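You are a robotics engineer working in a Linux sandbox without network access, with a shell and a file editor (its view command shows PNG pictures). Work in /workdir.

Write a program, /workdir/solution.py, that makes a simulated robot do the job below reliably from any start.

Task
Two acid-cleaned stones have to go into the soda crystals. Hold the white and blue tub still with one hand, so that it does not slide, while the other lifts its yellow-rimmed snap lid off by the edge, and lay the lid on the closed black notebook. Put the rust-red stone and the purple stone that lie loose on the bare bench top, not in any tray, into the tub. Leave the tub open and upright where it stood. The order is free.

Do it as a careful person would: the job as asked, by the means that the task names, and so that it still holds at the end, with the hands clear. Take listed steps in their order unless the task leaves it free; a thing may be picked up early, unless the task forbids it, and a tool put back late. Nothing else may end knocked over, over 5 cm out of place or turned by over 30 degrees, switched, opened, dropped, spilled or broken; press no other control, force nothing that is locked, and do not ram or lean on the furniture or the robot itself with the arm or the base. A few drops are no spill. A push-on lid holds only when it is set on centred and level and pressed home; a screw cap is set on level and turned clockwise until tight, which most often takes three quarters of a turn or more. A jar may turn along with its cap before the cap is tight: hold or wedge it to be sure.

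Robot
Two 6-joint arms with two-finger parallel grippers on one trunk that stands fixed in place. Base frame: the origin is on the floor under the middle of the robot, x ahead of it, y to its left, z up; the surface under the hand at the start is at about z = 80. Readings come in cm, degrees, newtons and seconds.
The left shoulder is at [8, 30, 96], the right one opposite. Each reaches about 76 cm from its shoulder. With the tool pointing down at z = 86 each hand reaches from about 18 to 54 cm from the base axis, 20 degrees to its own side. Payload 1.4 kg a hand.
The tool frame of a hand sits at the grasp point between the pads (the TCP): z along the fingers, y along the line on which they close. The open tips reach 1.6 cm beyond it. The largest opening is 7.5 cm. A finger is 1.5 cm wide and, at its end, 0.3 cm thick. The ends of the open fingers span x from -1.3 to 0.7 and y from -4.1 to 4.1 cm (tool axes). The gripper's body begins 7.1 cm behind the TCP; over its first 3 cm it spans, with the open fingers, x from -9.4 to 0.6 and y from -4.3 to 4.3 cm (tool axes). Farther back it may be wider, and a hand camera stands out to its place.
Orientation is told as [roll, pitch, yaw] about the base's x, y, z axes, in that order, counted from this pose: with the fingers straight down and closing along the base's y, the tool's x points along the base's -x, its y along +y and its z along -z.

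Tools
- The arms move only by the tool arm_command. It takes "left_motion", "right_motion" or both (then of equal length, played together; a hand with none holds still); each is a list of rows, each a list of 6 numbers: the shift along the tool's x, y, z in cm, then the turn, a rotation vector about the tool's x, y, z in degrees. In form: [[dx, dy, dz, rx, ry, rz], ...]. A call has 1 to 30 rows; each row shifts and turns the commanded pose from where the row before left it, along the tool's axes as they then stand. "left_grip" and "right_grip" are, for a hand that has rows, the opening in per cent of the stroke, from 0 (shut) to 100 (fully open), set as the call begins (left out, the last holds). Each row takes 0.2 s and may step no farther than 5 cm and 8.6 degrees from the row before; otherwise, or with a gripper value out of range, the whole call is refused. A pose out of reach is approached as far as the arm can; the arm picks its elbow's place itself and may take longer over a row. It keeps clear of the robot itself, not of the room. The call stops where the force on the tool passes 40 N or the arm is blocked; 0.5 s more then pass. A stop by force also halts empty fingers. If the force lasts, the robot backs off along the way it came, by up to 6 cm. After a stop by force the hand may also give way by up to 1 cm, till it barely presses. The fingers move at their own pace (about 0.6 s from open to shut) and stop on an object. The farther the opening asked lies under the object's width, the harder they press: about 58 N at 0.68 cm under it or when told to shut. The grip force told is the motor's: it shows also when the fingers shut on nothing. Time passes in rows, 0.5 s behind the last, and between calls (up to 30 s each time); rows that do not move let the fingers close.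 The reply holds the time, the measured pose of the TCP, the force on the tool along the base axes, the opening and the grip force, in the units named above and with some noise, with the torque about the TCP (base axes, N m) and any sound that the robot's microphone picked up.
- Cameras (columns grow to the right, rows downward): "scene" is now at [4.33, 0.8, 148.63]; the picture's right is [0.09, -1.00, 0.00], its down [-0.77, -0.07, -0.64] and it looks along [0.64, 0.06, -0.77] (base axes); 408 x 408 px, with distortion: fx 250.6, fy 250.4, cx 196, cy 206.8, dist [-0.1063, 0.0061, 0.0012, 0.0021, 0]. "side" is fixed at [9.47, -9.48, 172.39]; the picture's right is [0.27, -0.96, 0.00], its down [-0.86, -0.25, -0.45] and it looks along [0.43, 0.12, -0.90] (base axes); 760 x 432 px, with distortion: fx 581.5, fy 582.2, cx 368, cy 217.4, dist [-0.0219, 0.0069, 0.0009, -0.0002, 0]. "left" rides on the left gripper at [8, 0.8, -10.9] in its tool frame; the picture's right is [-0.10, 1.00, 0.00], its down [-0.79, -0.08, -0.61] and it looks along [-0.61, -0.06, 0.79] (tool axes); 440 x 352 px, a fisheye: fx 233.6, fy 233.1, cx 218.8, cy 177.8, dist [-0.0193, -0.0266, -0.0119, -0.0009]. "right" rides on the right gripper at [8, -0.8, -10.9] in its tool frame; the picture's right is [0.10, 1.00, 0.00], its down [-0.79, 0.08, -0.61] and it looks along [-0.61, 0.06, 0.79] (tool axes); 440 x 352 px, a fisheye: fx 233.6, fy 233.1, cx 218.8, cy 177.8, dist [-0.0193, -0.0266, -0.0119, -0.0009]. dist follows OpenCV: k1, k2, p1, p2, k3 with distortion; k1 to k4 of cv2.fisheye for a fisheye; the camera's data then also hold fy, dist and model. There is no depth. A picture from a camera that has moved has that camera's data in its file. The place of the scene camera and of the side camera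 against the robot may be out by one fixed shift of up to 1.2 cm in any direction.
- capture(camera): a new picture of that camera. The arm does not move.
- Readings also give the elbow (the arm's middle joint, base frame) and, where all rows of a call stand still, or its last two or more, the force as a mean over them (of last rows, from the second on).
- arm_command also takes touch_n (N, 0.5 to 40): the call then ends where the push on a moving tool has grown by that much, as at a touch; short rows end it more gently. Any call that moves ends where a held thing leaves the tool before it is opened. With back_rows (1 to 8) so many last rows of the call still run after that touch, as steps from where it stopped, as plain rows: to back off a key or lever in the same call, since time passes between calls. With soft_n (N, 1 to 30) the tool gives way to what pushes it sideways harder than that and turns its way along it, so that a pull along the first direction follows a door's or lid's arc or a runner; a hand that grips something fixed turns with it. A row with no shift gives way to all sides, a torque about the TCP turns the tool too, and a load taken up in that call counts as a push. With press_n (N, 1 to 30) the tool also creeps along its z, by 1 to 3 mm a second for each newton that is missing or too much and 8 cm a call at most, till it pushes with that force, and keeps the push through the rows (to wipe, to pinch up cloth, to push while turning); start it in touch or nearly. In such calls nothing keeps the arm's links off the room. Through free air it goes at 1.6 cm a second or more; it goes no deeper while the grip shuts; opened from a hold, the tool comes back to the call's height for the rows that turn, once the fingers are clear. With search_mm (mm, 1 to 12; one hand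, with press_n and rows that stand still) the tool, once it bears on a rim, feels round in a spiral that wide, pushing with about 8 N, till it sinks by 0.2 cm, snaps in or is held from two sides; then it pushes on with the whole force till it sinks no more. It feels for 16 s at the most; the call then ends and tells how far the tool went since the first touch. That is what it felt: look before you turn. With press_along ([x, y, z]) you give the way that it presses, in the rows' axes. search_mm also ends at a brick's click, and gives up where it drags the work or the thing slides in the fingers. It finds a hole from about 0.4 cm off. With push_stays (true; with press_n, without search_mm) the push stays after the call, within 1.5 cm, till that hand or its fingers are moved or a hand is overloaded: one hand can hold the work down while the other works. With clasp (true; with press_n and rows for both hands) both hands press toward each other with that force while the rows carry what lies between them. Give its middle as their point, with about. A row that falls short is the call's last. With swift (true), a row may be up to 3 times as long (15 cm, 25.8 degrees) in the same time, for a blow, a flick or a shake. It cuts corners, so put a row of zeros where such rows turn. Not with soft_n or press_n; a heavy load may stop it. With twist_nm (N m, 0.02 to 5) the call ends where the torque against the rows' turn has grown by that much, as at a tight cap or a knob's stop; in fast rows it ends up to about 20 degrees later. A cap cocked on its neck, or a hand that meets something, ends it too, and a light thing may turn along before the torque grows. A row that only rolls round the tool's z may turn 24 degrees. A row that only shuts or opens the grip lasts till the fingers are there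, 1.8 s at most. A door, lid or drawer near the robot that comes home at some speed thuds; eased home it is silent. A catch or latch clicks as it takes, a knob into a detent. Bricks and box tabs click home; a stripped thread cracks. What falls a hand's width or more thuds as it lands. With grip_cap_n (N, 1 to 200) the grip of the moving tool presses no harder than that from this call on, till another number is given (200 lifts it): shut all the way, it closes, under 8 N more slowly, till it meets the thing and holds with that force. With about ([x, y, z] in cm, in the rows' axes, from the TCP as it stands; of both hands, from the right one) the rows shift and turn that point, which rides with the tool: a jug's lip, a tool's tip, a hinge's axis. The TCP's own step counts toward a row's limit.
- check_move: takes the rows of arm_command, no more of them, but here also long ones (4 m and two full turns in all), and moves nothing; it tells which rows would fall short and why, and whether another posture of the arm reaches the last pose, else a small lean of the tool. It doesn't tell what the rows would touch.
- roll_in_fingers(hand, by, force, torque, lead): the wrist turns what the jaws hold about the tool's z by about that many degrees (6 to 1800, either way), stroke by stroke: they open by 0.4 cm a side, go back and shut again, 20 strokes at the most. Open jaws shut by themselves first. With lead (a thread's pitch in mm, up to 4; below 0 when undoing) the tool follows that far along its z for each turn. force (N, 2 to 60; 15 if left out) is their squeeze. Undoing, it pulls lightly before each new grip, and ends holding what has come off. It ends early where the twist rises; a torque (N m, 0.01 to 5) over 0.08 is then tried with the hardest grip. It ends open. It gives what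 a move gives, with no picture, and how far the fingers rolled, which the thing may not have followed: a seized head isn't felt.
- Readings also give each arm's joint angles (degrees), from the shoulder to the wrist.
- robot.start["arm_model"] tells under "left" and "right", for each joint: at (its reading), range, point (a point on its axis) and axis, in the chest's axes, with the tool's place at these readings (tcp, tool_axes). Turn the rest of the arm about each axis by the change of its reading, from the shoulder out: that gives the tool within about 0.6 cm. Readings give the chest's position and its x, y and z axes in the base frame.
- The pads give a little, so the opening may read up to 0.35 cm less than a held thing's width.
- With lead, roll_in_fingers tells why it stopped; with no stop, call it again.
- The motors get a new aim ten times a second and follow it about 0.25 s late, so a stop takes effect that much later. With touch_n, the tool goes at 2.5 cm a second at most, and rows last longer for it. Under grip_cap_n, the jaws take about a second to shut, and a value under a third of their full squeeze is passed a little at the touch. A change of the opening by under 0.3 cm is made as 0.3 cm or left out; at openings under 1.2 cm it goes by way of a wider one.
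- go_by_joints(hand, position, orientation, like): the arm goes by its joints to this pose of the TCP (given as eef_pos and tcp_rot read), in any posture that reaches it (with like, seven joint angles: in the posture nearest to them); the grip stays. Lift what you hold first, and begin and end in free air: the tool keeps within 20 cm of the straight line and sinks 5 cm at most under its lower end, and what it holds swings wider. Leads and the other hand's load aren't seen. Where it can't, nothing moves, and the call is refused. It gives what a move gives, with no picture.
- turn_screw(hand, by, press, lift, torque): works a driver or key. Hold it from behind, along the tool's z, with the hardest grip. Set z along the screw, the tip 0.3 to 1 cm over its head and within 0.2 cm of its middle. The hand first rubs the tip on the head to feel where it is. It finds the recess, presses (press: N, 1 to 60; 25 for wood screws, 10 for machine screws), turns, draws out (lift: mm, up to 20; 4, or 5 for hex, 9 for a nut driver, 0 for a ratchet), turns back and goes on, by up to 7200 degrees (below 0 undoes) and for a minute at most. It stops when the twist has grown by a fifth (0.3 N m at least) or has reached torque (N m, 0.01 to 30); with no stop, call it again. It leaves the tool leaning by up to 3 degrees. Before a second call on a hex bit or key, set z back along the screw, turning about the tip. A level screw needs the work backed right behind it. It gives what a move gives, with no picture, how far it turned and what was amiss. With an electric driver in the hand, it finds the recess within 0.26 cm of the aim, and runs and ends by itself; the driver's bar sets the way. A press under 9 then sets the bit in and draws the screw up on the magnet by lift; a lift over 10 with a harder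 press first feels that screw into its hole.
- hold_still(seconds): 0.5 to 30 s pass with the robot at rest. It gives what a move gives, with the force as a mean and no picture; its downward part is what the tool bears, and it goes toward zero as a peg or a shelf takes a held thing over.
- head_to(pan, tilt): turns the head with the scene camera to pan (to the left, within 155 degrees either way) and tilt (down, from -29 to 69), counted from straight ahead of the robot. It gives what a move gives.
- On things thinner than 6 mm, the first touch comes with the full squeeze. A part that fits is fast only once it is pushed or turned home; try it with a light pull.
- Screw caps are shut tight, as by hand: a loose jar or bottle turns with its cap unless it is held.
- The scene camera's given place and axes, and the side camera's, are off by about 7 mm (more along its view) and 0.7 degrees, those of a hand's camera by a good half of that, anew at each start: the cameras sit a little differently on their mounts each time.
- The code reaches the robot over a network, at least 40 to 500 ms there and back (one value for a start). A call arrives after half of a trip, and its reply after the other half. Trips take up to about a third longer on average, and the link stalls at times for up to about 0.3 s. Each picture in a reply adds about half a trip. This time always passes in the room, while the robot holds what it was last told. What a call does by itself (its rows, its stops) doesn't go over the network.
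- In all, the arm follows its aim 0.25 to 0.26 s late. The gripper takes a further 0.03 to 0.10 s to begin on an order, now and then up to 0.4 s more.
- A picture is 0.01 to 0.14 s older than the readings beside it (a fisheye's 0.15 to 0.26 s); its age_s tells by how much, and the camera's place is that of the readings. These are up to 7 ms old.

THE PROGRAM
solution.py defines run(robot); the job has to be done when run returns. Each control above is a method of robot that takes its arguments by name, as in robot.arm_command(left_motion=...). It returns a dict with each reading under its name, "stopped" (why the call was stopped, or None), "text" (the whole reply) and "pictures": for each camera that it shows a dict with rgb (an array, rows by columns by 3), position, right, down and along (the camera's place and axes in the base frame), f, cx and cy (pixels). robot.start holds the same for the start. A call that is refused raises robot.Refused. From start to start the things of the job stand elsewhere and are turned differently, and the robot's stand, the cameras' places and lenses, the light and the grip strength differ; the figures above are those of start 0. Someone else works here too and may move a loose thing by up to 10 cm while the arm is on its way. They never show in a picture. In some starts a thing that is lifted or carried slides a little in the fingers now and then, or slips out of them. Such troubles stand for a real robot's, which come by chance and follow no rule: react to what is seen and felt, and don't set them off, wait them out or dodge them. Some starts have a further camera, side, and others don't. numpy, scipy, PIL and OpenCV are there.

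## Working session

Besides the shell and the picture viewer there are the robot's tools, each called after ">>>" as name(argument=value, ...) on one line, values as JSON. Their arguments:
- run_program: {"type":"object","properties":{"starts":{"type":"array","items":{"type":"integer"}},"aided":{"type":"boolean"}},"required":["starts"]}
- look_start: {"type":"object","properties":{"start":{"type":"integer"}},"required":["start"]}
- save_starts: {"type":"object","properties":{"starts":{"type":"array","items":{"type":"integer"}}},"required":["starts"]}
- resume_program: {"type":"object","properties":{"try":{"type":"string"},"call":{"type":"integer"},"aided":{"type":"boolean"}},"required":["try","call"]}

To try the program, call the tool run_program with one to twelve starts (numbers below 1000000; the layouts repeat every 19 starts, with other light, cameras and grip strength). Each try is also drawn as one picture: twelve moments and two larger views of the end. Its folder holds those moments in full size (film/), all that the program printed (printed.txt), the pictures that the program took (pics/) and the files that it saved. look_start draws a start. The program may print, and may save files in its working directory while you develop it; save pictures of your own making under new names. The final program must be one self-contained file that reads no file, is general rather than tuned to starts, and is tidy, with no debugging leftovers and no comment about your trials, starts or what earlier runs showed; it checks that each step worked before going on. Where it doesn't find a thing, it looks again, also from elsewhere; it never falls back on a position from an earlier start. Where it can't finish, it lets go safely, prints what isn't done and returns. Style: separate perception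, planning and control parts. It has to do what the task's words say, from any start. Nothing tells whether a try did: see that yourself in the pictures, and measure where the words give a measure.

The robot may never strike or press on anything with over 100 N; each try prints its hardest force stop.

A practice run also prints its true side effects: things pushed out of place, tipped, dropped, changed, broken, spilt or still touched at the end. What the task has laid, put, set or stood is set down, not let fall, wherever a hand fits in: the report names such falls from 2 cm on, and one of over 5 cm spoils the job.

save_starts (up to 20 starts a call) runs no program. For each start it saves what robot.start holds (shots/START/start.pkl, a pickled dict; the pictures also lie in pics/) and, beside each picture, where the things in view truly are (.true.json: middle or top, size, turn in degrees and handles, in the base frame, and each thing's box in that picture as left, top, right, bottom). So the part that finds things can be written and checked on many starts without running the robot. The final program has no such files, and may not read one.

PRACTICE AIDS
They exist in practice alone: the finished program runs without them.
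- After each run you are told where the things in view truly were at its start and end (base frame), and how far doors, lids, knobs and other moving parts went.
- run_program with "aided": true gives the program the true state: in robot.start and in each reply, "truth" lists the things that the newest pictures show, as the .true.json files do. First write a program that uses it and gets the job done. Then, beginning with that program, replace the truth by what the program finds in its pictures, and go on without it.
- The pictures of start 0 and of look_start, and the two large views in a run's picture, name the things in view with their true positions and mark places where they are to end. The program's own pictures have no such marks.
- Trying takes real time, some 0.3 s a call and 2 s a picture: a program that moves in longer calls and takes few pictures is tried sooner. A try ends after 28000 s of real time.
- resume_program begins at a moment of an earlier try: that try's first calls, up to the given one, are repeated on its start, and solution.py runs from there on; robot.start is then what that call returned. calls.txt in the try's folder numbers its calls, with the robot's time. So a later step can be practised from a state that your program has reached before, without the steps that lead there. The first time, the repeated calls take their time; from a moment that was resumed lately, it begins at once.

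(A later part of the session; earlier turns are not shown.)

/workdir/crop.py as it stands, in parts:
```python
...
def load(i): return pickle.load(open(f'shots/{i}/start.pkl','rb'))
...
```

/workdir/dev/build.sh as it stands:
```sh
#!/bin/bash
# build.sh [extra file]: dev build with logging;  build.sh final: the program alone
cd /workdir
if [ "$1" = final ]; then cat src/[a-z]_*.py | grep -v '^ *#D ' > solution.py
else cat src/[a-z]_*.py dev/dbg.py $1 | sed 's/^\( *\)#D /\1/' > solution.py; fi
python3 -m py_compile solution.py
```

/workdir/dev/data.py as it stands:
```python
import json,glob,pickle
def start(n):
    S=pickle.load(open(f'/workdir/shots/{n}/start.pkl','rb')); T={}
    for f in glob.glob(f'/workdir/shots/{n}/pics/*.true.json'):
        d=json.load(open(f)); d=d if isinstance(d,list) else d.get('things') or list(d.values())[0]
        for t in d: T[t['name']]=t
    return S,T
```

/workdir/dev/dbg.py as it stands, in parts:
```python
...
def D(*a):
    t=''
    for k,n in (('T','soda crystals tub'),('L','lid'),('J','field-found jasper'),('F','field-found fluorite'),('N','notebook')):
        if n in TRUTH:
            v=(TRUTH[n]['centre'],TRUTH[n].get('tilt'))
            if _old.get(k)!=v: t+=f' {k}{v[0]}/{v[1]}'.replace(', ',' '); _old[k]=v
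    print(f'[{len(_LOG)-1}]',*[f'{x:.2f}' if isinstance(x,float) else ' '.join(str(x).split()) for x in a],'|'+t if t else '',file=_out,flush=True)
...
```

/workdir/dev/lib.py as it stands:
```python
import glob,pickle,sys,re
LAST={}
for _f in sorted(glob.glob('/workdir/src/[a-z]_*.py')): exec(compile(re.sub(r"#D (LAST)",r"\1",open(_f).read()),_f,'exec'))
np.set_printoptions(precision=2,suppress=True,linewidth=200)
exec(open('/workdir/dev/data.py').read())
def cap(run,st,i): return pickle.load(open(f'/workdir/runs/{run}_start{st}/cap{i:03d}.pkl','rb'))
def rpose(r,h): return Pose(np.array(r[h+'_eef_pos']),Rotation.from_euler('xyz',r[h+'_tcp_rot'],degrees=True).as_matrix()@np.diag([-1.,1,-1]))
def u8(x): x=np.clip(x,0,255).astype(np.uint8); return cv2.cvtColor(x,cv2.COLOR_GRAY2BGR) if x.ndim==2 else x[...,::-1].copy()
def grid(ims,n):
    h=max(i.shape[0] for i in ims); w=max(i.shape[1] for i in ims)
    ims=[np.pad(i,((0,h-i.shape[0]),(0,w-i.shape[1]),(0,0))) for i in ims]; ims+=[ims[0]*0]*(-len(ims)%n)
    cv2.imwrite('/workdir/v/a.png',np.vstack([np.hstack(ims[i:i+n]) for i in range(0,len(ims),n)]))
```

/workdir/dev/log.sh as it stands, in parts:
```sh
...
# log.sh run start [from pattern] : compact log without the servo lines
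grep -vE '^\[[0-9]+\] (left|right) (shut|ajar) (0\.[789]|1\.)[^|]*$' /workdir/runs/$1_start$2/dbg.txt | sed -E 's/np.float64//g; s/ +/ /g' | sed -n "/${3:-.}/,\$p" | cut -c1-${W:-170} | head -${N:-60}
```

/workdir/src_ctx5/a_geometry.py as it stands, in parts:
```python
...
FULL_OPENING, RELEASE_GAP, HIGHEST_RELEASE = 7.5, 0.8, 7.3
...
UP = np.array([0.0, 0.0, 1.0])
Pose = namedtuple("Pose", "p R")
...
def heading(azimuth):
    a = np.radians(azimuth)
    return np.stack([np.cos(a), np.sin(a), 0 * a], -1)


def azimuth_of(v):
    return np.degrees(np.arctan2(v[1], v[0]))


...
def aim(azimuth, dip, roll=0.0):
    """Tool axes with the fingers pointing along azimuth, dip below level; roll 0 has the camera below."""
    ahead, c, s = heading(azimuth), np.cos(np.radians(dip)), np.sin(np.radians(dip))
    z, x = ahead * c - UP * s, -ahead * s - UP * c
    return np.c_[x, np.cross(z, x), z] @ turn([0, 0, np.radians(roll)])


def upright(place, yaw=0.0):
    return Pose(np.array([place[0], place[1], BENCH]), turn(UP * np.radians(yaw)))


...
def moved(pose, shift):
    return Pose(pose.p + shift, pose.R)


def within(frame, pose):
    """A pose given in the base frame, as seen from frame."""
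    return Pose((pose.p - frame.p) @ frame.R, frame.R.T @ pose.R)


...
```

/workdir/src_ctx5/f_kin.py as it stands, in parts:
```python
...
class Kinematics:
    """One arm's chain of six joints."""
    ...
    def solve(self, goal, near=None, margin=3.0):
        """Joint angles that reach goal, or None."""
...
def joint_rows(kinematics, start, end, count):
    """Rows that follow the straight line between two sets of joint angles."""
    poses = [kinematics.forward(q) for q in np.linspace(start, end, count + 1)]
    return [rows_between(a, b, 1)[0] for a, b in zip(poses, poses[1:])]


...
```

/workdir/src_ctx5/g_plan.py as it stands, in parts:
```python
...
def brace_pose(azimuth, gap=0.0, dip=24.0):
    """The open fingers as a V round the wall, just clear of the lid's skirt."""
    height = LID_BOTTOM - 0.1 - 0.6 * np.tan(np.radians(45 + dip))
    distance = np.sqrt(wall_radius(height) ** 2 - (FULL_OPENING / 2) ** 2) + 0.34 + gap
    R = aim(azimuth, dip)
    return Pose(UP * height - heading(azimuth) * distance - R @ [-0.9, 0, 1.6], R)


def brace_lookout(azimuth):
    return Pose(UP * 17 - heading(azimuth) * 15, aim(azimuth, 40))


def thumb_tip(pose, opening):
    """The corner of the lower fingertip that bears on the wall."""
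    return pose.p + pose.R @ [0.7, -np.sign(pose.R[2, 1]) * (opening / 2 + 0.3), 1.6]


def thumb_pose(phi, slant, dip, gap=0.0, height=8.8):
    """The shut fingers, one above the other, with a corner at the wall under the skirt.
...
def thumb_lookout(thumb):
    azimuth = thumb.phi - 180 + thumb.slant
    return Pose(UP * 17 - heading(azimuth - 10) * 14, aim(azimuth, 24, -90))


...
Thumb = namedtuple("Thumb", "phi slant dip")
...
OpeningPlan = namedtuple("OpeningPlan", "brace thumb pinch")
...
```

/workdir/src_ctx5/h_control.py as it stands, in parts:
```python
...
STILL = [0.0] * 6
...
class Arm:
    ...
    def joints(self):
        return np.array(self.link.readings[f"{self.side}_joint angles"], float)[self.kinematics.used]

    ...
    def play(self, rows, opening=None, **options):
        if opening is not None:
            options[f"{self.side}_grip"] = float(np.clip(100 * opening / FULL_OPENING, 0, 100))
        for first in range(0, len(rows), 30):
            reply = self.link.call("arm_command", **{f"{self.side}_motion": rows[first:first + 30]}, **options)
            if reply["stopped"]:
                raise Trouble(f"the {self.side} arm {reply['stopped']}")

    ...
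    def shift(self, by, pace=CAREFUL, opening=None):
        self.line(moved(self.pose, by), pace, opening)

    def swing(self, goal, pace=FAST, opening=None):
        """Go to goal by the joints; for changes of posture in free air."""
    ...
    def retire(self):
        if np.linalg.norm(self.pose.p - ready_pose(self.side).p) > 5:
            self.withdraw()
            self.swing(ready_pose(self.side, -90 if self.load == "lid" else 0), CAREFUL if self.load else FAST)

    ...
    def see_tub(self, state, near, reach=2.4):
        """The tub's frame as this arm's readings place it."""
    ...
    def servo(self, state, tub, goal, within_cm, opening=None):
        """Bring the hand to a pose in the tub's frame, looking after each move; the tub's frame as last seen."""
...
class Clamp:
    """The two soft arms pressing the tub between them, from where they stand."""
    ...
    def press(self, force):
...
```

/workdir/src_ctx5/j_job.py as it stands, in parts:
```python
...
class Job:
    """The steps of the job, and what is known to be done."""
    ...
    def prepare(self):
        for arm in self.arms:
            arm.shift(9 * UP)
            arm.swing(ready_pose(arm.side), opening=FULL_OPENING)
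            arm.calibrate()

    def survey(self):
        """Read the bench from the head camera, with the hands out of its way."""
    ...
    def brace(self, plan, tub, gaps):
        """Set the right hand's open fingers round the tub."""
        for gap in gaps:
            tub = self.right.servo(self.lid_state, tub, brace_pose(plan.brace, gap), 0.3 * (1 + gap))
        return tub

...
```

View /workdir/runs/039_start6/film.png

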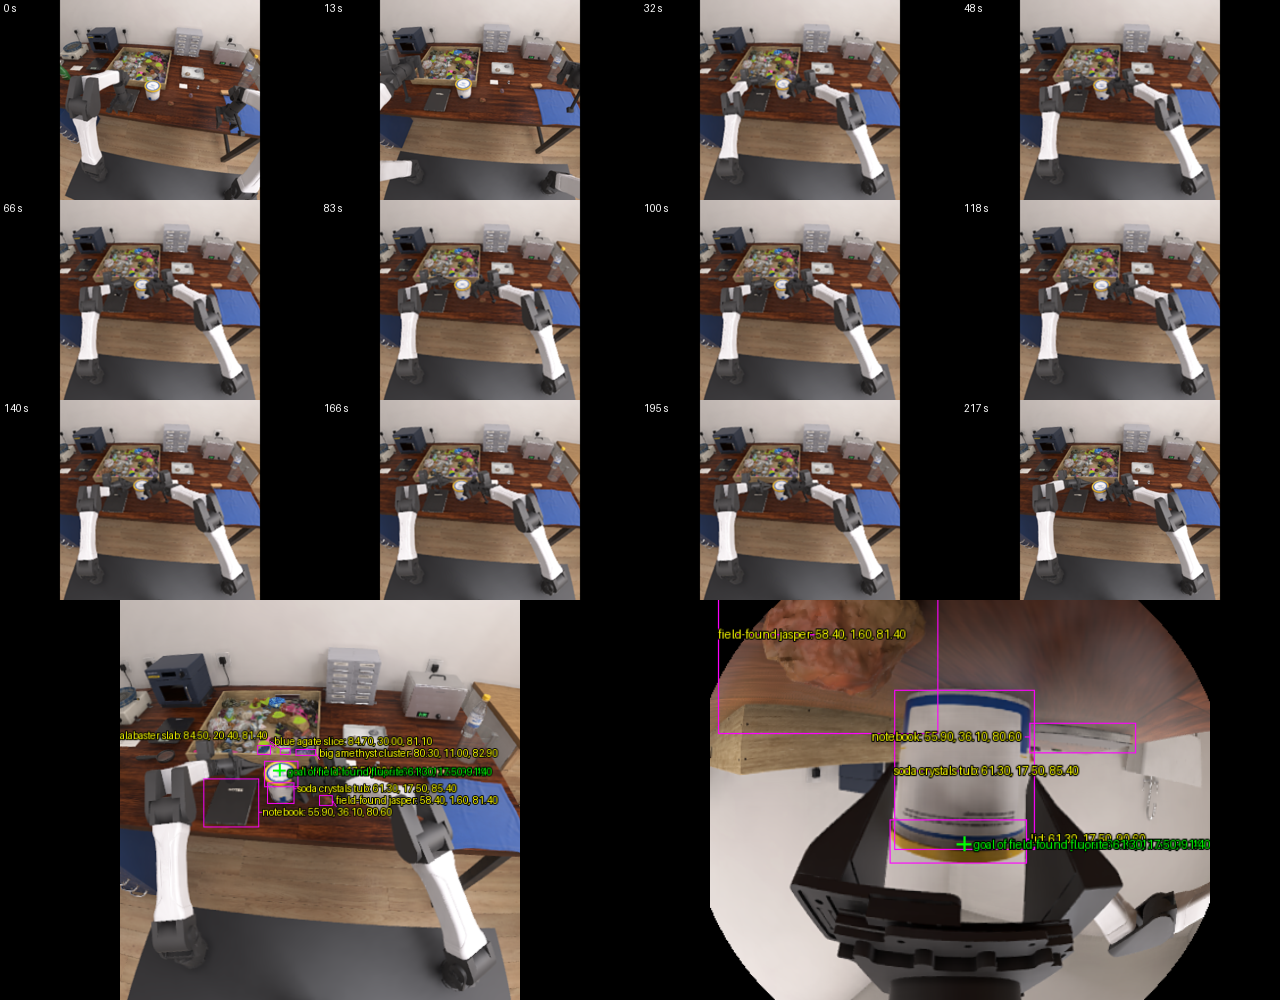

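```bash
cd /workdir && cat > dev/x.py <<'E'
VARIANTS=[(64,76,45,16,64,76),(64,76,45,16,64,64),(64,76,45,8,70,70),(64,76,45,8,64,76),(64,80,30,8,64,80),(64,80,30,8,68,72),(64,76,45,16,58,76),(64,76,45,16,64,76)]
def run(robot):
    job=Job(robot); job.prepare(); job.survey()
    left,right,foot=job.left,job.right,job.scene.foot
    right.swing(moved(brace_lookout(64), foot), opening=FULL_OPENING)
    left.swing(moved(thumb_lookout(Thumb(76,45,16)), foot), opening=0.15)
    tub, braced = (arm.see_tub('shut', upright(foot), 5.5) for arm in job.arms)
    braced=job.brace(OpeningPlan(64,None,None),braced,(4.0,))
    for b,*t,ra,la in VARIANTS:
        plan=OpeningPlan(b,Thumb(*t),None); c0=np.array(TRUTH['soda crystals tub']['centre'][:2])
        braced=job.brace(plan,braced,(1.2,))
        tub=left.servo('shut',tub,thumb_pose(*plan.thumb,3.0),1.5)
        braced=job.brace(plan,braced,(0.1,))
        for gap in (1.0,0.05): tub=left.servo('shut',tub,thumb_pose(*plan.thumb,gap),0.3,opening=0.15)
        clamp=Clamp(left,right,tub.R@heading(la),b); clamp.pushes=(clamp.pushes[0],tub.R@heading(ra)-0.1*UP); out=[]
        for f in (0,4,10,17,22):
            if f: clamp.press(f); tub=left.see_tub('shut',tub)
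            phi=azimuth_of(thumb_tip(within(tub,left.pose),0.15))
            out.append(f"{phi:.0f}{(np.array(TRUTH['soda crystals tub']['centre'][:2])-c0).round(1)}")
            if abs(phi-t[0])>14: break
        D('VARIANT',b,t,ra,la,c0,*out)
        clamp.press(5); clamp.press(-1); left.shift(2.5*heading(t[0])); right.shift(-1.5*heading(b))
        tub=left.see_tub('shut',tub); braced=right.see_tub('shut',braced)
E
dev/build.sh dev/x.py
```

```text
(no output)
```

>>> run_program(starts=[6,25], aided=true)

```text
start 6: the program crashed; ended at 281 s after 355 calls; force stops 0; side effects: soda tub is still touched; soda tub/cap is still touched; picture: runs/040_start6/film.png
truly, at the start (base frame, cm): soda crystals tub middle [64.0, 15.7, 85.4], turned 73.0 degrees; field-found jasper middle [58.4, 1.6, 81.4], turned 88.0 degrees; field-found fluorite middle [68.9, -12.8, 81.4], turned 9.0 degrees; notebook middle [57.0, 35.0, 80.6], turned -90.0 degrees; lid middle [64.0, 15.7, 90.6], turned 73.0 degrees; microfibre cloth middle [58.1, -55.1, 80.3], its own corners [[41.5, -38.1, 80.3], [41.3, -70.5, 80.4], [73.6, -71.3, 80.3], [73.8, -39.0, 80.5]], 100% lying open; green stilbite note middle [76.2, 28.4, 80.8], its own corners [[74.0, 31.4, 80.8], [73.9, 25.6, 80.8], [79.1, 26.7, 80.8], [78.8, 30.5, 80.8]], 100% lying open; small bismuth bar middle [75.3, 19.9, 81.2], turned -90.0 degrees; peach stilbite on basalt middle [76.8, 28.2, 82.0], turned -90.0 degrees; red agate geode middle [76.5, 35.5, 81.9], turned -90.0 degrees; nail brush middle [76.0, -41.0, 81.7], turned -80.0 degrees; green bismuth note middle [77.4, 22.0, 80.8], its own corners [[75.1, 24.3, 80.9], [74.6, 20.1, 80.8], [79.8, 19.3, 80.8], [79.6, 24.8, 80.8]], 100%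 lying open; narrow geode half middle [77.6, 38.2, 81.7], turned -90.0 degrees; bismuth crystal middle [77.2, 20.6, 81.6], turned -90.0 degrees; dark blue dyed geode half middle [76.1, 44.9, 81.7], turned -90.0 degrees; big amethyst cluster middle [76.2, 12.7, 82.9], turned -90.0 degrees
truly, at the end (base frame, cm): soda crystals tub middle [66.5, 16.8, 85.9], turned 80.0 degrees; field-found jasper middle [58.4, 1.6, 81.4], turned 88.0 degrees; field-found fluorite middle [68.9, -12.8, 81.4], turned 9.0 degrees; lid middle [66.2, 16.2, 91.1], turned 80.0 degrees; small bismuth bar middle [75.3, 19.9, 81.2], turned -90.0 degrees; big amethyst cluster middle [76.2, 12.7, 82.9], turned -90.0 degrees; bismuth crystal middle [77.2, 20.6, 81.6], turned -90.0 degrees; peach stilbite on basalt middle [76.8, 28.2, 82.0], turned -90.0 degrees; green bismuth note middle [77.4, 22.0, 80.8], its own corners [[75.1, 24.3, 80.9], [74.6, 20.1, 80.8], [79.8, 19.3, 80.8], [79.6, 24.8, 80.8]], 100% lying open; green stilbite note middle [76.2, 28.4, 80.8], its own corners [[74.0, 31.4, 80.8], [73.9, 25.6, 80.8], [79.1, 26.7, 80.8], [78.8, 30.5, 80.8]], 100% lying open; alabaster slab middle [80.9, 22.0, 81.4], turned -90.0 degrees; long dark amethyst middle [80.5, 15.9, 82.4], turned -90.0 degrees; red agate geode middle [76.5, 35.5, 81.9], turned -90.0 degrees; pale amethyst middle [80.9, 10.9, 82.9], turned -90.0 degrees; green magnesite note middle [82.3, 23.1, 80.8], its own corners [[79.3, 25.3, 80.9], [80.0, 20.6, 80.8], [84.0, 19.8, 80.8], [84.9, 25.7, 80.8]], 100% lying open; notebook middle [57.0, 35.0, 80.6], turned -90.0 degrees
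Traceback (most recent call last):
  File "solution.py", line 1413, in run
    if f: clamp.press(f); tub=left.see_tub('shut',tub)
                              ~~~~~~~~~~~~^^^^^^^^^^^^
  File "solution.py", line 1025, in see_tub
    raise Trouble(f"the {self.side} hand doesn't see the tub where it stood")
<run_path>.Trouble: the left hand doesn't see the tub where it stood

start 25: the program crashed; ended at 97 s after 96 calls; force stops 0; side effects: soda tub is still touched; soda tub/cap is still touched; picture: runs/040_start25/film.png
truly, at the start (base frame, cm): soda crystals tub middle [64.0, 15.7, 85.4], turned 73.0 degrees; field-found jasper middle [58.4, 1.6, 81.4], turned 88.0 degrees; field-found fluorite middle [68.9, -12.8, 81.4], turned 9.0 degrees; notebook middle [57.0, 35.0, 80.6], turned -90.0 degrees; lid middle [64.0, 15.7, 90.6], turned 73.0 degrees; microfibre cloth middle [58.1, -55.1, 80.3], its own corners [[41.5, -38.1, 80.3], [41.3, -70.5, 80.4], [73.6, -71.3, 80.3], [73.8, -39.0, 80.5]], 100% lying open; green stilbite note middle [76.2, 28.4, 80.8], its own corners [[74.0, 31.4, 80.8], [73.9, 25.6, 80.8], [79.1, 26.7, 80.8], [78.8, 30.5, 80.8]], 100% lying open; small bismuth bar middle [75.3, 19.9, 81.2], turned -90.0 degrees; peach stilbite on basalt middle [76.8, 28.2, 82.0], turned -90.0 degrees; red agate geode middle [76.5, 35.5, 81.9], turned -90.0 degrees; nail brush middle [76.0, -41.0, 81.7], turned -80.0 degrees; green bismuth note middle [77.4, 22.0, 80.8], its own corners [[75.1, 24.3, 80.9], [74.6, 20.1, 80.8], [79.8, 19.3, 80.8], [79.6, 24.8, 80.8]], 100% lying open; narrow geode half middle [77.6, 38.2, 81.7], turned -90.0 degrees; bismuth crystal middle [77.2, 20.6, 81.6], turned -90.0 degrees; dark blue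 dyed geode half middle [76.1, 44.9, 81.7], turned -90.0 degrees; big amethyst cluster middle [76.2, 12.7, 82.9], turned -90.0 degrees
truly, at the end (base frame, cm): soda crystals tub middle [64.1, 16.6, 86.0], turned 76.0 degrees; field-found jasper middle [58.4, 1.6, 81.4], turned 88.0 degrees; field-found fluorite middle [68.9, -12.8, 81.4], turned 9.0 degrees; lid middle [63.7, 15.9, 91.2], turned 76.0 degrees; small bismuth bar middle [75.3, 19.9, 81.2], turned -90.0 degrees; bismuth crystal middle [77.2, 20.6, 81.6], turned -90.0 degrees; green bismuth note middle [77.4, 22.0, 80.8], its own corners [[75.1, 24.3, 80.9], [74.6, 20.1, 80.8], [79.8, 19.3, 80.8], [79.6, 24.8, 80.8]], 100% lying open; peach stilbite on basalt middle [76.8, 28.2, 82.0], turned -90.0 degrees; green stilbite note middle [76.2, 28.4, 80.8], its own corners [[74.0, 31.4, 80.8], [73.9, 25.6, 80.8], [79.1, 26.7, 80.8], [78.8, 30.5, 80.8]], 100% lying open; big amethyst cluster middle [76.2, 12.7, 82.9], turned -90.0 degrees; notebook middle [57.0, 35.0, 80.6], turned -90.0 degrees; alabaster slab middle [80.9, 22.0, 81.4], turned -90.0 degrees; long dark amethyst middle [80.5, 15.9, 82.4], turned -90.0 degrees; red agate geode middle [76.5, 35.5, 81.9], turned -90.0 degrees; green magnesite note middle [82.3, 23.1, 80.8], its own corners [[79.3, 25.3, 80.9], [80.0, 20.6, 80.8], [84.0, 19.8, 80.8], [84.9, 25.7, 80.8]], 100% lying open; pale amethyst middle [80.9, 10.9, 82.9], turned -90.0 degrees
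Traceback (most recent call last):
  File "solution.py", line 1413, in run
    if f: clamp.press(f); tub=left.see_tub('shut',tub)
                              ~~~~~~~~~~~~^^^^^^^^^^^^
  File "solution.py", line 1025, in see_tub
    raise Trouble(f"the {self.side} hand doesn't see the tub where it stood")
<run_path>.Trouble: the left hand doesn't see the tub where it stood
```

```bash
cd /workdir && for s in 6 25; do grep -hE "VARIANT|SHORT|STOP" runs/040_start$s/dbg.txt | sed -E 's/ +/ /g; s/\|.*//; s/\[ /[/g; s/ \]/]/g' | cut -c1-170; echo; done
```

```text
[15] VARIANT 64 [76, 45, 16] 64 76 [64. 15.7] 77[0. 0.] 77[0. -0.1] 77[0. -0.1] 77[0.1 -0.1] 77[0.1 -0.1] 
[31] VARIANT 64 [76, 45, 16] 64 64 [64.2 15.6] 76[0.3 0.1] 76[0.2 0.2] 75[0.2 0.2] 74[0.1 0.3] 74[0. 0.3] 
[46] VARIANT 64 [76, 45, 8] 70 70 [64.2 15.9] 76[1. 0.4] 77[1. 0.2] 74[0.8 0.3] 72[0.6 0.4] 73[0.6 0.5] 
[51] SHORT right row 2: the arm is stretched; short by 0.4 cm and 1.0 degrees) 
[62] VARIANT 64 [76, 45, 8] 64 76 [64.9 16.3] 75[0.6 0.6] 73[-0.1 0.5] 73[-0.1 0.4] 77[0. 0.5] 75[0.2 0.5] 
[70] SHORT left row 1: the arm is stretched; short by 0.8 cm and 1.0 degrees) 
[71] SHORT left row 1: the arm is stretched; short by 0.9 cm and 1.0 degrees) 
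[72] SHORT left row 1: the arm is stretched; short by 0.8 cm and 1.0 degrees) 
[73] SHORT left row 1: the arm is stretched; short by 0.8 cm and 0.0 degrees) 
[74] SHORT left row 1: the arm is stretched; short by 0.7 cm and 1.0 degrees) 
[75] SHORT left row 1: the arm is stretched; short by 0.7 cm and 0.0 degrees) 
[77] VARIANT 64 [80, 30, 8] 64 80 [64.8 16.7] 92[0.4 0.2] 95[0.4 0.4] 
[77] SHORT left row 1: the arm is stretched; short by 0.8 cm and 0.0 degrees) 
[79] SHORT right row 4: the arm is stretched; short by 1.0 cm and 1.0 degrees) 
[81] SHORT right row 1: the arm is stretched; short by 0.3 cm and 0.0 degrees) 
[82] SHORT left row 1: the arm is stretched; short by 1.3 cm and 1.0 degrees) 
[83] SHORT left row 1: the arm is stretched; short by 1.3 cm and 0.0 degrees) 
[84] SHORT left row 1: the arm is stretched; short by 1.2 cm and 0.0 degrees) 
[85] SHORT right row 1: the arm is stretched; short by 0.3 cm and 1.0 degrees) 
[86] SHORT right row 1: the arm is stretched; short by 0.3 cm and 1.0 degrees) 
[87] SHORT right row 1: the arm is stretched; short by 0.7 cm and 2.0 degrees) 
[88] SHORT left row 1: the arm is stretched; short by 1.2 cm and 1.0 degrees) 
[89] SHORT left row 1: the arm is stretched; short by 1.2 cm and 1.0 degrees) 
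[90] SHORT left row 1: the arm is stretched; short by 1.2 cm and 1.0 degrees) 
[91] SHORT left row 1: the arm is stretched; short by 1.1 cm and 1.0 degrees) 
[92] SHORT left row 1: the arm is stretched; short by 1.0 cm and 1.0 degrees) 
[93] SHORT left row 1: the arm is stretched; short by 1.1 cm and 1.0 degrees) 
[94] VARIANT 64 [80, 30, 8] 68 72 [65.4 17.] 101[0.9 1.] 
[94] SHORT left row 1: the arm is stretched; short by 1.2 cm and 0.0 degrees) 
[96] SHORT right row 2: the arm is stretched; short by 1.1 cm and 1.0 degrees) 
[99] SHORT left row 3: the arm is stretched; short by 0.6 cm and 2.0 degrees) 
[100] SHORT left row 2: the arm is stretched; short by 1.0 cm and 2.0 degrees) 
[101] SHORT left row 1: the arm is stretched; short by 0.8 cm and 1.0 degrees) 
[102] SHORT right row 1: the arm is stretched; short by 1.5 cm and 1.0 degrees) 
[103] SHORT right row 1: the arm is stretched; short by 1.0 cm and 0.0 degrees) 
[104] SHORT right row 1: the arm is stretched; short by 1.0 cm and 0.0 degrees) 

[15] VARIANT 64 [76, 45, 16] 64 76 [64. 15.7] 74[0. 0.] 75[0. 0.] 74[-0.1 0.] 70[-0.1 0.1] 70[-0.1 0.2] 
```

```bash
cd /workdir && sed -E 's/np.float64//g; s/ +/ /g' runs/040_start25/dbg.txt | cut -c1-170 | sed -n '6,60p'; ls runs/040_start25/cap*.pkl | tail -1
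```

```text
[5] right shut 0.98 foot [64.2 16.63 79.71] tilt [ 2.19 -0.83] tcp [-4.36 -9.42 8.74] 
[6] right shut 0.98 foot [64.21 16.55 79.8 ] tilt [ 2.17 -0.58] tcp [-3.34 -6.29 7.88] 
[7] left shut 1.00 foot [64.89 15.48 80.43] tilt [-4.35 -1.53] tcp [ 2.13 10.96 8.84] 
[8] right shut 0.97 foot [64.13 16.55 79.8 ] tilt [ 2.45 -0.24] tcp [-2.7 -5.56 8.37] 
[9] left shut 0.99 foot [64.43 15.23 80.62] tilt [-4.28 -1.22] tcp [1.6 8.06 8.01] 
[10] left shut 1.00 foot [64.39 15.23 80.64] tilt [-4.16 -1.22] tcp [1.44 7.9 9.02] 
[11] left shut 0.99 foot [64.3 15.18 80.68] tilt [-4.12 -1.1 ] tcp [1.35 6.96 9.03] 
[12] left shut 1.00 foot [64.2 14.96 80.68] tilt [-4.08 -0.95] tcp [1.29 6.9 9.17] 
[13] left shut 1.00 foot [64.06 14.66 80.7 ] tilt [-4.07 -0.83] tcp [1.37 6.78 9.18] | T[63.9 15.7 85.4]/0 L[63.9 15.7 90.6]/0
[14] left shut 0.94 foot [64.05 14.44 80.84] tilt [-4.83 -1.7 ] tcp [1.68 6.67 9.4 ] | T[63.9 15.8 85.5]/1 L[63.8 15.7 90.7]/1
[15] left shut 0.86 foot [63.97 14.24 80.92] tilt [-5.15 -1.65] tcp [1.74 6.57 9.13] | T[63.9 15.9 85.5]/2 L[63.8 15.8 90.8]/2
[15] VARIANT 64 [76, 45, 16] 64 76 [64. 15.7] 74[0. 0.] 75[0. 0.] 74[-0.1 0. ] 70[-0.1 0.1] 70[-0.1 0.2] 
[16] left shut 1.00 foot [64.45 15.8 80.41] tilt [-4.02 -1.46] tcp [ 2.26 9.32 10.97] | T[63.8 15.8 85.4]/0 L[63.8 15.8 90.6]/0
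[17] right shut 0.79 foot [64.43 16.34 79.93] tilt [ 2.45 -0.57] tcp [-4. -6.72 5.47] 
[18] right shut 0.97 foot [64.25 16.36 79.91] tilt [ 2.18 -0.74] tcp [-2.97 -6.59 8.73] 
[19] left shut 1.00 foot [64.47 15.84 80.41] tilt [-4.19 -1.48] tcp [1.79 9.73 8.8 ] 
[20] right shut 0.99 foot [63.85 16.61 80.07] tilt [4.93 1.14] tcp [-2.47 -6.52 10.06] | T[64.0 15.9 85.6]/3 L[64.3 16.1 90.9]/3
[21] right shut 0.99 foot [64.58 17.47 79.94] tilt [ 2.12 -0.61] tcp [-2.95 -6.06 8.67] | T[64.5 16.5 85.4]/0 L[64.5 16.5 90.6]/0
[22] right shut 0.97 foot [64.77 17.35 79.95] tilt [ 2.2 -0.19] tcp [-3.11 -5.71 6.66] 
[23] left shut 0.98 foot [64.87 16.06 80.66] tilt [-4.26 -1.3 ] tcp [0.68 8.06 7.58] 
[24] left shut 0.99 foot [65. 16.11 80.72] tilt [-4.28 -1.29] tcp [1.07 7.63 8.9 ] 
[25] left shut 1.00 foot [65.07 16.21 80.72] tilt [-4.29 -1.33] tcp [1.4 7.7 9.49] 
[26] left shut 1.00 foot [65. 16.1 80.74] tilt [-4.22 -1.26] tcp [1.38 7.41 9.32] 
[27] left shut 1.00 foot [64.98 16.09 80.71] tilt [-4.21 -1.21] tcp [1.22 7. 9.3 ] 
[28] left shut 1.00 foot [64.42 15.83 80.66] tilt [-4.22 -1.13] tcp [1.5 6.81 9.29] | T[64.0 16.4 85.4]/0 L[64.0 16.4 90.6]/0
[29] left shut 0.97 foot [64.52 16.02 81.08] tilt [-6.31 -5.48] tcp [1.39 6.83 8.43] | T[64.1 16.6 85.7]/5 L[63.9 16.2 91.0]/5
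[30] left shut 0.33 | T[64.1 16.6 86.0]/9 L[63.7 15.9 91.2]/9
runs/040_start25/cap030.pkl
```

```bash
cd /workdir && cat > dev/x.py <<'E'
def run(robot):
    job=Job(robot); job.prepare()
    for arm,poses in ((job.right,[moved(brace_pose(64),np.array([64,16,96.])),Pose(np.array([48,-15,96.]),aim(20,55))]),(job.left,[moved(thumb_pose(92,30,8),np.array([48,12,96.]))])):
        for P in poses:
            arm.swing(P); k=arm.kinematics; arm.play([STILL]*2); D(arm.side,arm.joints.round())
            def go(d,n=1):
                q=arm.joints; arm.play(joint_rows(k,q,q+d,n)+[]); return arm.joints-q
            s=np.array([1,-1,1,1,1,1.])
            go(5*s,3)
            D(' on 1.0',go(s).round(1))
            D(' back 5: lost',(5+s*go(-5*s,3)).round(1))
            D(' on 0.5',go(-.5*s).round(1), 'still',go(0*s).round(1))
            tot=np.zeros(6); out=[]
            for i in range(5): tot+=go(.8*s)*s; out.append(tot.round(1))
            D(' steps .8',*out)
        arm.retire()
E
dev/build.sh dev/x.py
```

```text
(no output)
```

>>> run_program(starts=[25,7,3], aided=true)

```text
start 25: the program crashed; ended at 12 s after 8 calls; force stops 0; side effects: none; picture: runs/041_start25/film.png
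truly, at the start (base frame, cm): soda crystals tub middle [64.0, 15.7, 85.4], turned 73.0 degrees; field-found jasper middle [58.4, 1.6, 81.4], turned 88.0 degrees; field-found fluorite middle [68.9, -12.8, 81.4], turned 9.0 degrees; notebook middle [57.0, 35.0, 80.6], turned -90.0 degrees; lid middle [64.0, 15.7, 90.6], turned 73.0 degrees; microfibre cloth middle [58.1, -55.1, 80.3], its own corners [[41.5, -38.1, 80.3], [41.3, -70.5, 80.4], [73.6, -71.3, 80.3], [73.8, -39.0, 80.5]], 100% lying open; green stilbite note middle [76.2, 28.4, 80.8], its own corners [[74.0, 31.4, 80.8], [73.9, 25.6, 80.8], [79.1, 26.7, 80.8], [78.8, 30.5, 80.8]], 100% lying open; small bismuth bar middle [75.3, 19.9, 81.2], turned -90.0 degrees; peach stilbite on basalt middle [76.8, 28.2, 82.0], turned -90.0 degrees; red agate geode middle [76.5, 35.5, 81.9], turned -90.0 degrees; nail brush middle [76.0, -41.0, 81.7], turned -80.0 degrees; green bismuth note middle [77.4, 22.0, 80.8], its own corners [[75.1, 24.3, 80.9], [74.6, 20.1, 80.8], [79.8, 19.3, 80.8], [79.6, 24.8, 80.8]], 100% lying open; narrow geode half middle [77.6, 38.2, 81.7], turned -90.0 degrees; bismuth crystal middle [77.2, 20.6, 81.6], turned -90.0 degrees; dark blue dyed geode half middle [76.1, 44.9, 81.7], turned -90.0 degrees; big amethyst cluster middle [76.2, 12.7, 82.9], turned -90.0 degrees
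truly, at the end (base frame, cm): soda crystals tub middle [64.0, 15.7, 85.4], turned 73.0 degrees; field-found jasper middle [58.4, 1.6, 81.4], turned 88.0 degrees; field-found fluorite middle [68.9, -12.8, 81.4], turned 9.0 degrees; notebook middle [57.0, 35.0, 80.6], turned -90.0 degrees; lid middle [64.0, 15.7, 90.6], turned 73.0 degrees; microfibre cloth middle [58.1, -55.1, 80.3], its own corners [[41.5, -38.1, 80.3], [41.3, -70.5, 80.4], [73.6, -71.3, 80.3], [73.8, -39.0, 80.5]], 100% lying open; red agate geode middle [76.5, 35.5, 81.9], turned -90.0 degrees; dark blue dyed geode half middle [76.1, 44.9, 81.7], turned -90.0 degrees; narrow geode half middle [77.6, 38.2, 81.7], turned -90.0 degrees; peach stilbite on basalt middle [76.8, 28.2, 82.0], turned -90.0 degrees; green stilbite note middle [76.2, 28.4, 80.8], its own corners [[74.0, 31.4, 80.8], [73.9, 25.6, 80.8], [79.1, 26.7, 80.8], [78.8, 30.5, 80.8]], 100% lying open; pink geodes note middle [77.5, 45.3, 80.8], its own corners [[74.6, 47.6, 80.8], [75.4, 42.7, 80.8], [79.7, 42.7, 80.8], [80.5, 47.6, 80.8]], 100% lying open; small bismuth bar middle [75.3, 19.9, 81.2], turned -90.0 degrees; nail brush middle [76.0, -41.0, 81.7], turned -80.0 degrees; teal dyed geode half middle [78.7, 47.2, 81.7], turned -90.0 degrees
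Traceback (most recent call last):
  File "solution.py", line 1401, in run
    arm.swing(P); k=arm.kinematics; arm.play([STILL]*2); D(arm.side,arm.joints.round())
    ~~~~~~~~~^^^
  File "solution.py", line 968, in swing
    raise Trouble(f"the {self.side} arm can't reach {np.round(goal.p)}")
<run_path>.Trouble: the right arm can't reach [ 61.  11. 104.]

start 7: the program crashed; ended at 12 s after 8 calls; force stops 0; side effects: none; picture: runs/041_start7/film.png
truly, at the start (base frame, cm): soda crystals tub middle [39.9, 8.7, 85.4], turned 110.0 degrees; field-found jasper middle [39.1, -8.9, 81.4], turned -33.0 degrees; field-found fluorite middle [46.1, -4.0, 81.4], turned -136.0 degrees; notebook middle [47.0, 40.0, 80.6], turned -90.0 degrees; lid middle [39.9, 8.7, 90.6], turned 110.0 degrees; microfibre cloth middle [48.1, -50.1, 80.3], its own corners [[31.5, -33.1, 80.3], [31.3, -65.5, 80.4], [63.6, -66.3, 80.3], [63.8, -34.0, 80.5]], 100% lying open; nail brush middle [66.0, -36.0, 81.7], turned -80.0 degrees; green stilbite note middle [66.2, 33.4, 80.8], its own corners [[64.0, 36.4, 80.8], [63.9, 30.6, 80.8], [69.1, 31.7, 80.8], [68.8, 35.5, 80.8]], 100% lying open; peach stilbite on basalt middle [66.8, 33.2, 82.0], turned -90.0 degrees; green bismuth note middle [67.4, 27.0, 80.8], its own corners [[65.1, 29.3, 80.9], [64.6, 25.1, 80.8], [69.8, 24.3, 80.8], [69.6, 29.8, 80.8]], 100% lying open; bismuth crystal middle [67.2, 25.6, 81.6], turned -90.0 degrees; red agate geode middle [66.5, 40.5, 81.9], turned -90.0 degrees; big amethyst cluster middle [66.2, 17.7, 82.9], turned -90.0 degrees; alabaster slab middle [70.9, 27.0, 81.4], turned -90.0 degrees; long dark amethyst middle [70.5, 20.9, 82.4], turned -90.0 degrees; blue agate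 slice middle [71.4, 36.5, 81.1], turned -90.0 degrees
truly, at the end (base frame, cm): soda crystals tub middle [39.9, 8.7, 85.4], turned 110.0 degrees; field-found jasper middle [39.1, -8.9, 81.4], turned -33.0 degrees; field-found fluorite middle [46.1, -4.0, 81.4], turned -136.0 degrees; notebook middle [47.0, 40.0, 80.6], turned -90.0 degrees; lid middle [39.9, 8.7, 90.6], turned 110.0 degrees; microfibre cloth middle [48.1, -50.1, 80.3], its own corners [[31.5, -33.1, 80.3], [31.3, -65.5, 80.4], [63.6, -66.3, 80.3], [63.8, -34.0, 80.5]], 100% lying open; nail brush middle [66.0, -36.0, 81.7], turned -80.0 degrees; peach stilbite on basalt middle [66.8, 33.2, 82.0], turned -90.0 degrees; red agate geode middle [66.5, 40.5, 81.9], turned -90.0 degrees; green stilbite note middle [66.2, 33.4, 80.8], its own corners [[64.0, 36.4, 80.8], [63.9, 30.6, 80.8], [69.1, 31.7, 80.8], [68.8, 35.5, 80.8]], 100% lying open; narrow geode half middle [67.6, 43.2, 81.7], turned -90.0 degrees; bismuth crystal middle [67.2, 25.6, 81.6], turned -90.0 degrees; green bismuth note middle [67.4, 27.0, 80.8], its own corners [[65.1, 29.3, 80.9], [64.6, 25.1, 80.8], [69.8, 24.3, 80.8], [69.6, 29.8, 80.8]], 100% lying open; dark blue dyed geode half middle [66.1, 49.9, 81.7], turned -90.0 degrees; wide pink geode half middle [72.2, 43.1, 82.2], turned -90.0 degrees; blue agate slice middle [71.4, 36.5, 81.1], turned -90.0 degrees
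Traceback (most recent call last):
  File "solution.py", line 1401, in run
    arm.swing(P); k=arm.kinematics; arm.play([STILL]*2); D(arm.side,arm.joints.round())
    ~~~~~~~~~^^^
  File "solution.py", line 968, in swing
    raise Trouble(f"the {self.side} arm can't reach {np.round(goal.p)}")
<run_path>.Trouble: the right arm can't reach [ 61.  11. 104.]

start 3: the program crashed; ended at 13 s after 8 calls; force stops 0; side effects: none; picture: runs/041_start3/film.png
truly, at the start (base frame, cm): soda crystals tub middle [43.7, 14.2, 85.4], turned 67.0 degrees; field-found jasper middle [49.1, -1.0, 81.4], turned 33.0 degrees; field-found fluorite middle [67.0, -2.7, 81.4], turned 14.0 degrees; notebook middle [52.0, 35.0, 80.6], turned -90.0 degrees; lid middle [43.7, 14.2, 90.6], turned 67.0 degrees; microfibre cloth middle [53.1, -55.1, 80.3], its own corners [[36.5, -38.1, 80.3], [36.3, -70.5, 80.4], [68.6, -71.3, 80.3], [68.8, -39.0, 80.5]], 100% lying open; green stilbite note middle [71.2, 28.4, 80.8], its own corners [[69.0, 31.4, 80.8], [68.9, 25.6, 80.8], [74.1, 26.7, 80.8], [73.8, 30.5, 80.8]], 100% lying open; peach stilbite on basalt middle [71.8, 28.2, 82.0], turned -90.0 degrees; red agate geode middle [71.5, 35.5, 81.9], turned -90.0 degrees; nail brush middle [71.0, -41.0, 81.7], turned -80.0 degrees; green bismuth note middle [72.4, 22.0, 80.8], its own corners [[70.1, 24.3, 80.9], [69.6, 20.1, 80.8], [74.8, 19.3, 80.8], [74.6, 24.8, 80.8]], 100% lying open; narrow geode half middle [72.6, 38.2, 81.7], turned -90.0 degrees; bismuth crystal middle [72.2, 20.6, 81.6], turned -90.0 degrees; dark blue dyed geode half middle [71.1, 44.9, 81.7], turned -90.0 degrees; big amethyst cluster middle [71.2, 12.7, 82.9], turned -90.0 degrees; pink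 geodes note middle [72.5, 45.3, 80.8], its own corners [[69.6, 47.6, 80.8], [70.4, 42.7, 80.8], [74.7, 42.7, 80.8], [75.5, 47.6, 80.8]], 100% lying open
truly, at the end (base frame, cm): soda crystals tub middle [43.7, 14.2, 85.4], turned 67.0 degrees; field-found jasper middle [49.1, -1.0, 81.4], turned 33.0 degrees; field-found fluorite middle [67.0, -2.7, 81.4], turned 14.0 degrees; lid middle [43.7, 14.2, 90.6], turned 67.0 degrees; notebook middle [52.0, 35.0, 80.6], turned -90.0 degrees; microfibre cloth middle [53.1, -55.1, 80.3], its own corners [[36.5, -38.1, 80.3], [36.3, -70.5, 80.4], [68.6, -71.3, 80.3], [68.8, -39.0, 80.5]], 100% lying open; red agate geode middle [71.5, 35.5, 81.9], turned -90.0 degrees; nail brush middle [71.0, -41.0, 81.7], turned -80.0 degrees; dark blue dyed geode half middle [71.1, 44.9, 81.7], turned -90.0 degrees; narrow geode half middle [72.6, 38.2, 81.7], turned -90.0 degrees; peach stilbite on basalt middle [71.8, 28.2, 82.0], turned -90.0 degrees; green stilbite note middle [71.2, 28.4, 80.8], its own corners [[69.0, 31.4, 80.8], [68.9, 25.6, 80.8], [74.1, 26.7, 80.8], [73.8, 30.5, 80.8]], 100% lying open; pink geodes note middle [72.5, 45.3, 80.8], its own corners [[69.6, 47.6, 80.8], [70.4, 42.7, 80.8], [74.7, 42.7, 80.8], [75.5, 47.6, 80.8]], 100% lying open; teal dyed geode half middle [73.7, 47.2, 81.7], turned -90.0 degrees; small grey geode half middle [75.4, 41.9, 81.6], turned -90.0 degrees; wide pink geode half middle [77.2, 38.1, 82.2], turned -90.0 degrees
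Traceback (most recent call last):
  File "solution.py", line 1401, in run
    arm.swing(P); k=arm.kinematics; arm.play([STILL]*2); D(arm.side,arm.joints.round())
    ~~~~~~~~~^^^
  File "solution.py", line 968, in swing
    raise Trouble(f"the {self.side} arm can't reach {np.round(goal.p)}")
<run_path>.Trouble: the right arm can't reach [ 61.  11. 104.]
```

```bash
cd /workdir && for s in 25 7 3; do grep -hv camera runs/041_start$s/dbg.txt | sed -E 's/ +/ /g; s/\|.*//; s/\[ /[/g; s/ \]/]/g; s/^\[1\]//' | cut -c1-190; echo; done
```

```text
(no output)
```

```bash
cd /workdir && sed -i 's/np.array(\[64,16,96.\])/np.array([60,10,94.])/; s/np.array(\[48,12,96.\])/np.array([48,12,94.])/; s/\[48,-15,96.\]/[48,-15,93.]/' dev/x.py && dev/build.sh dev/x.py && cat > /tmp/t.py <<'E'
exec(open('/workdir/dev/lib.py').read())
S=pickle.load(open('/workdir/shots/6/start.pkl','rb'))
L,Rr=[Kinematics(S['arm_model'][h],np.array(S['chest position'])) for h in ('left','right')]
print(Rr.solve(moved(brace_pose(64),np.array([60,10,94.]))),Rr.solve(Pose(np.array([48,-15,93.]),aim(20,55))),L.solve(moved(thumb_pose(92,30,8),np.array([48,12,94.]))))
E
python3 /tmp/t.py
```

```text
[ 26.31  40.28  61.96  17.12  56.05 -17.44] [19.59 17.47 99.99 27.54 89.77 -0.33] [ -8.6   16.78 124.99 -32.27  24.65  99.66]
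```

>>> run_program(starts=[25,7], aided=true)

```text
start 25: the program ran to its end; ended at 64 s after 48 calls; force stops 0; side effects: none; picture: runs/042_start25/film.png
truly, at the start (base frame, cm): soda crystals tub middle [64.0, 15.7, 85.4], turned 73.0 degrees; field-found jasper middle [58.4, 1.6, 81.4], turned 88.0 degrees; field-found fluorite middle [68.9, -12.8, 81.4], turned 9.0 degrees; notebook middle [57.0, 35.0, 80.6], turned -90.0 degrees; lid middle [64.0, 15.7, 90.6], turned 73.0 degrees; microfibre cloth middle [58.1, -55.1, 80.3], its own corners [[41.5, -38.1, 80.3], [41.3, -70.5, 80.4], [73.6, -71.3, 80.3], [73.8, -39.0, 80.5]], 100% lying open; green stilbite note middle [76.2, 28.4, 80.8], its own corners [[74.0, 31.4, 80.8], [73.9, 25.6, 80.8], [79.1, 26.7, 80.8], [78.8, 30.5, 80.8]], 100% lying open; small bismuth bar middle [75.3, 19.9, 81.2], turned -90.0 degrees; peach stilbite on basalt middle [76.8, 28.2, 82.0], turned -90.0 degrees; red agate geode middle [76.5, 35.5, 81.9], turned -90.0 degrees; nail brush middle [76.0, -41.0, 81.7], turned -80.0 degrees; green bismuth note middle [77.4, 22.0, 80.8], its own corners [[75.1, 24.3, 80.9], [74.6, 20.1, 80.8], [79.8, 19.3, 80.8], [79.6, 24.8, 80.8]], 100% lying open; narrow geode half middle [77.6, 38.2, 81.7], turned -90.0 degrees; bismuth crystal middle [77.2, 20.6, 81.6], turned -90.0 degrees; dark blue dyed geode half middle [76.1, 44.9, 81.7], turned -90.0 degrees; big amethyst cluster middle [76.2, 12.7, 82.9], turned -90.0 degrees
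truly, at the end (base frame, cm): soda crystals tub middle [64.0, 15.7, 85.4], turned 73.0 degrees; field-found jasper middle [58.4, 1.6, 81.4], turned 88.0 degrees; field-found fluorite middle [68.9, -12.8, 81.4], turned 9.0 degrees; notebook middle [57.0, 35.0, 80.6], turned -90.0 degrees; lid middle [64.0, 15.7, 90.6], turned 73.0 degrees; red agate geode middle [76.5, 35.5, 81.9], turned -90.0 degrees; microfibre cloth middle [58.1, -55.1, 80.3], its own corners [[41.5, -38.1, 80.3], [41.3, -70.5, 80.4], [73.6, -71.3, 80.3], [73.8, -39.0, 80.5]], 100% lying open; dark blue dyed geode half middle [76.1, 44.9, 81.7], turned -90.0 degrees; peach stilbite on basalt middle [76.8, 28.2, 82.0], turned -90.0 degrees; narrow geode half middle [77.6, 38.2, 81.7], turned -90.0 degrees; green stilbite note middle [76.2, 28.4, 80.8], its own corners [[74.0, 31.4, 80.8], [73.9, 25.6, 80.8], [79.1, 26.7, 80.8], [78.8, 30.5, 80.8]], 100% lying open; small bismuth bar middle [75.3, 19.9, 81.2], turned -90.0 degrees; pink geodes note middle [77.5, 45.3, 80.8], its own corners [[74.6, 47.6, 80.8], [75.4, 42.7, 80.8], [79.7, 42.7, 80.8], [80.5, 47.6, 80.8]], 100% lying open; teal dyed geode half middle [78.7, 47.2, 81.7], turned -90.0 degrees; green bismuth note middle [77.4, 22.0, 80.8], its own corners [[75.1, 24.3, 80.9], [74.6, 20.1, 80.8], [79.8, 19.3, 80.8], [79.6, 24.8, 80.8]], 100% lying open; small grey geode half middle [80.4, 41.9, 81.6], turned -90.0 degrees

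start 7: the program ran to its end; ended at 61 s after 48 calls; force stops 0; side effects: none; picture: runs/042_start7/film.png
truly, at the start (base frame, cm): soda crystals tub middle [39.9, 8.7, 85.4], turned 110.0 degrees; field-found jasper middle [39.1, -8.9, 81.4], turned -33.0 degrees; field-found fluorite middle [46.1, -4.0, 81.4], turned -136.0 degrees; notebook middle [47.0, 40.0, 80.6], turned -90.0 degrees; lid middle [39.9, 8.7, 90.6], turned 110.0 degrees; microfibre cloth middle [48.1, -50.1, 80.3], its own corners [[31.5, -33.1, 80.3], [31.3, -65.5, 80.4], [63.6, -66.3, 80.3], [63.8, -34.0, 80.5]], 100% lying open; nail brush middle [66.0, -36.0, 81.7], turned -80.0 degrees; green stilbite note middle [66.2, 33.4, 80.8], its own corners [[64.0, 36.4, 80.8], [63.9, 30.6, 80.8], [69.1, 31.7, 80.8], [68.8, 35.5, 80.8]], 100% lying open; peach stilbite on basalt middle [66.8, 33.2, 82.0], turned -90.0 degrees; green bismuth note middle [67.4, 27.0, 80.8], its own corners [[65.1, 29.3, 80.9], [64.6, 25.1, 80.8], [69.8, 24.3, 80.8], [69.6, 29.8, 80.8]], 100% lying open; bismuth crystal middle [67.2, 25.6, 81.6], turned -90.0 degrees; red agate geode middle [66.5, 40.5, 81.9], turned -90.0 degrees; big amethyst cluster middle [66.2, 17.7, 82.9], turned -90.0 degrees; alabaster slab middle [70.9, 27.0, 81.4], turned -90.0 degrees; long dark amethyst middle [70.5, 20.9, 82.4], turned -90.0 degrees; blue agate slice middle [71.4, 36.5, 81.1], turned -90.0 degrees
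truly, at the end (base frame, cm): soda crystals tub middle [39.9, 8.7, 85.4], turned 110.0 degrees; field-found jasper middle [39.1, -8.9, 81.4], turned -33.0 degrees; field-found fluorite middle [46.1, -4.0, 81.4], turned -136.0 degrees; notebook middle [47.0, 40.0, 80.6], turned -90.0 degrees; lid middle [39.9, 8.7, 90.6], turned 110.0 degrees; microfibre cloth middle [48.1, -50.1, 80.3], its own corners [[31.5, -33.1, 80.3], [31.3, -65.5, 80.4], [63.6, -66.3, 80.3], [63.8, -34.0, 80.5]], 100% lying open; peach stilbite on basalt middle [66.8, 33.2, 82.0], turned -90.0 degrees; red agate geode middle [66.5, 40.5, 81.9], turned -90.0 degrees; nail brush middle [66.0, -36.0, 81.7], turned -80.0 degrees; green stilbite note middle [66.2, 33.4, 80.8], its own corners [[64.0, 36.4, 80.8], [63.9, 30.6, 80.8], [69.1, 31.7, 80.8], [68.8, 35.5, 80.8]], 100% lying open; narrow geode half middle [67.6, 43.2, 81.7], turned -90.0 degrees; bismuth crystal middle [67.2, 25.6, 81.6], turned -90.0 degrees; green bismuth note middle [67.4, 27.0, 80.8], its own corners [[65.1, 29.3, 80.9], [64.6, 25.1, 80.8], [69.8, 24.3, 80.8], [69.6, 29.8, 80.8]], 100% lying open; dark blue dyed geode half middle [66.1, 49.9, 81.7], turned -90.0 degrees; wide pink geode half middle [72.2, 43.1, 82.2], turned -90.0 degrees; blue agate slice middle [71.4, 36.5, 81.1], turned -90.0 degrees
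```

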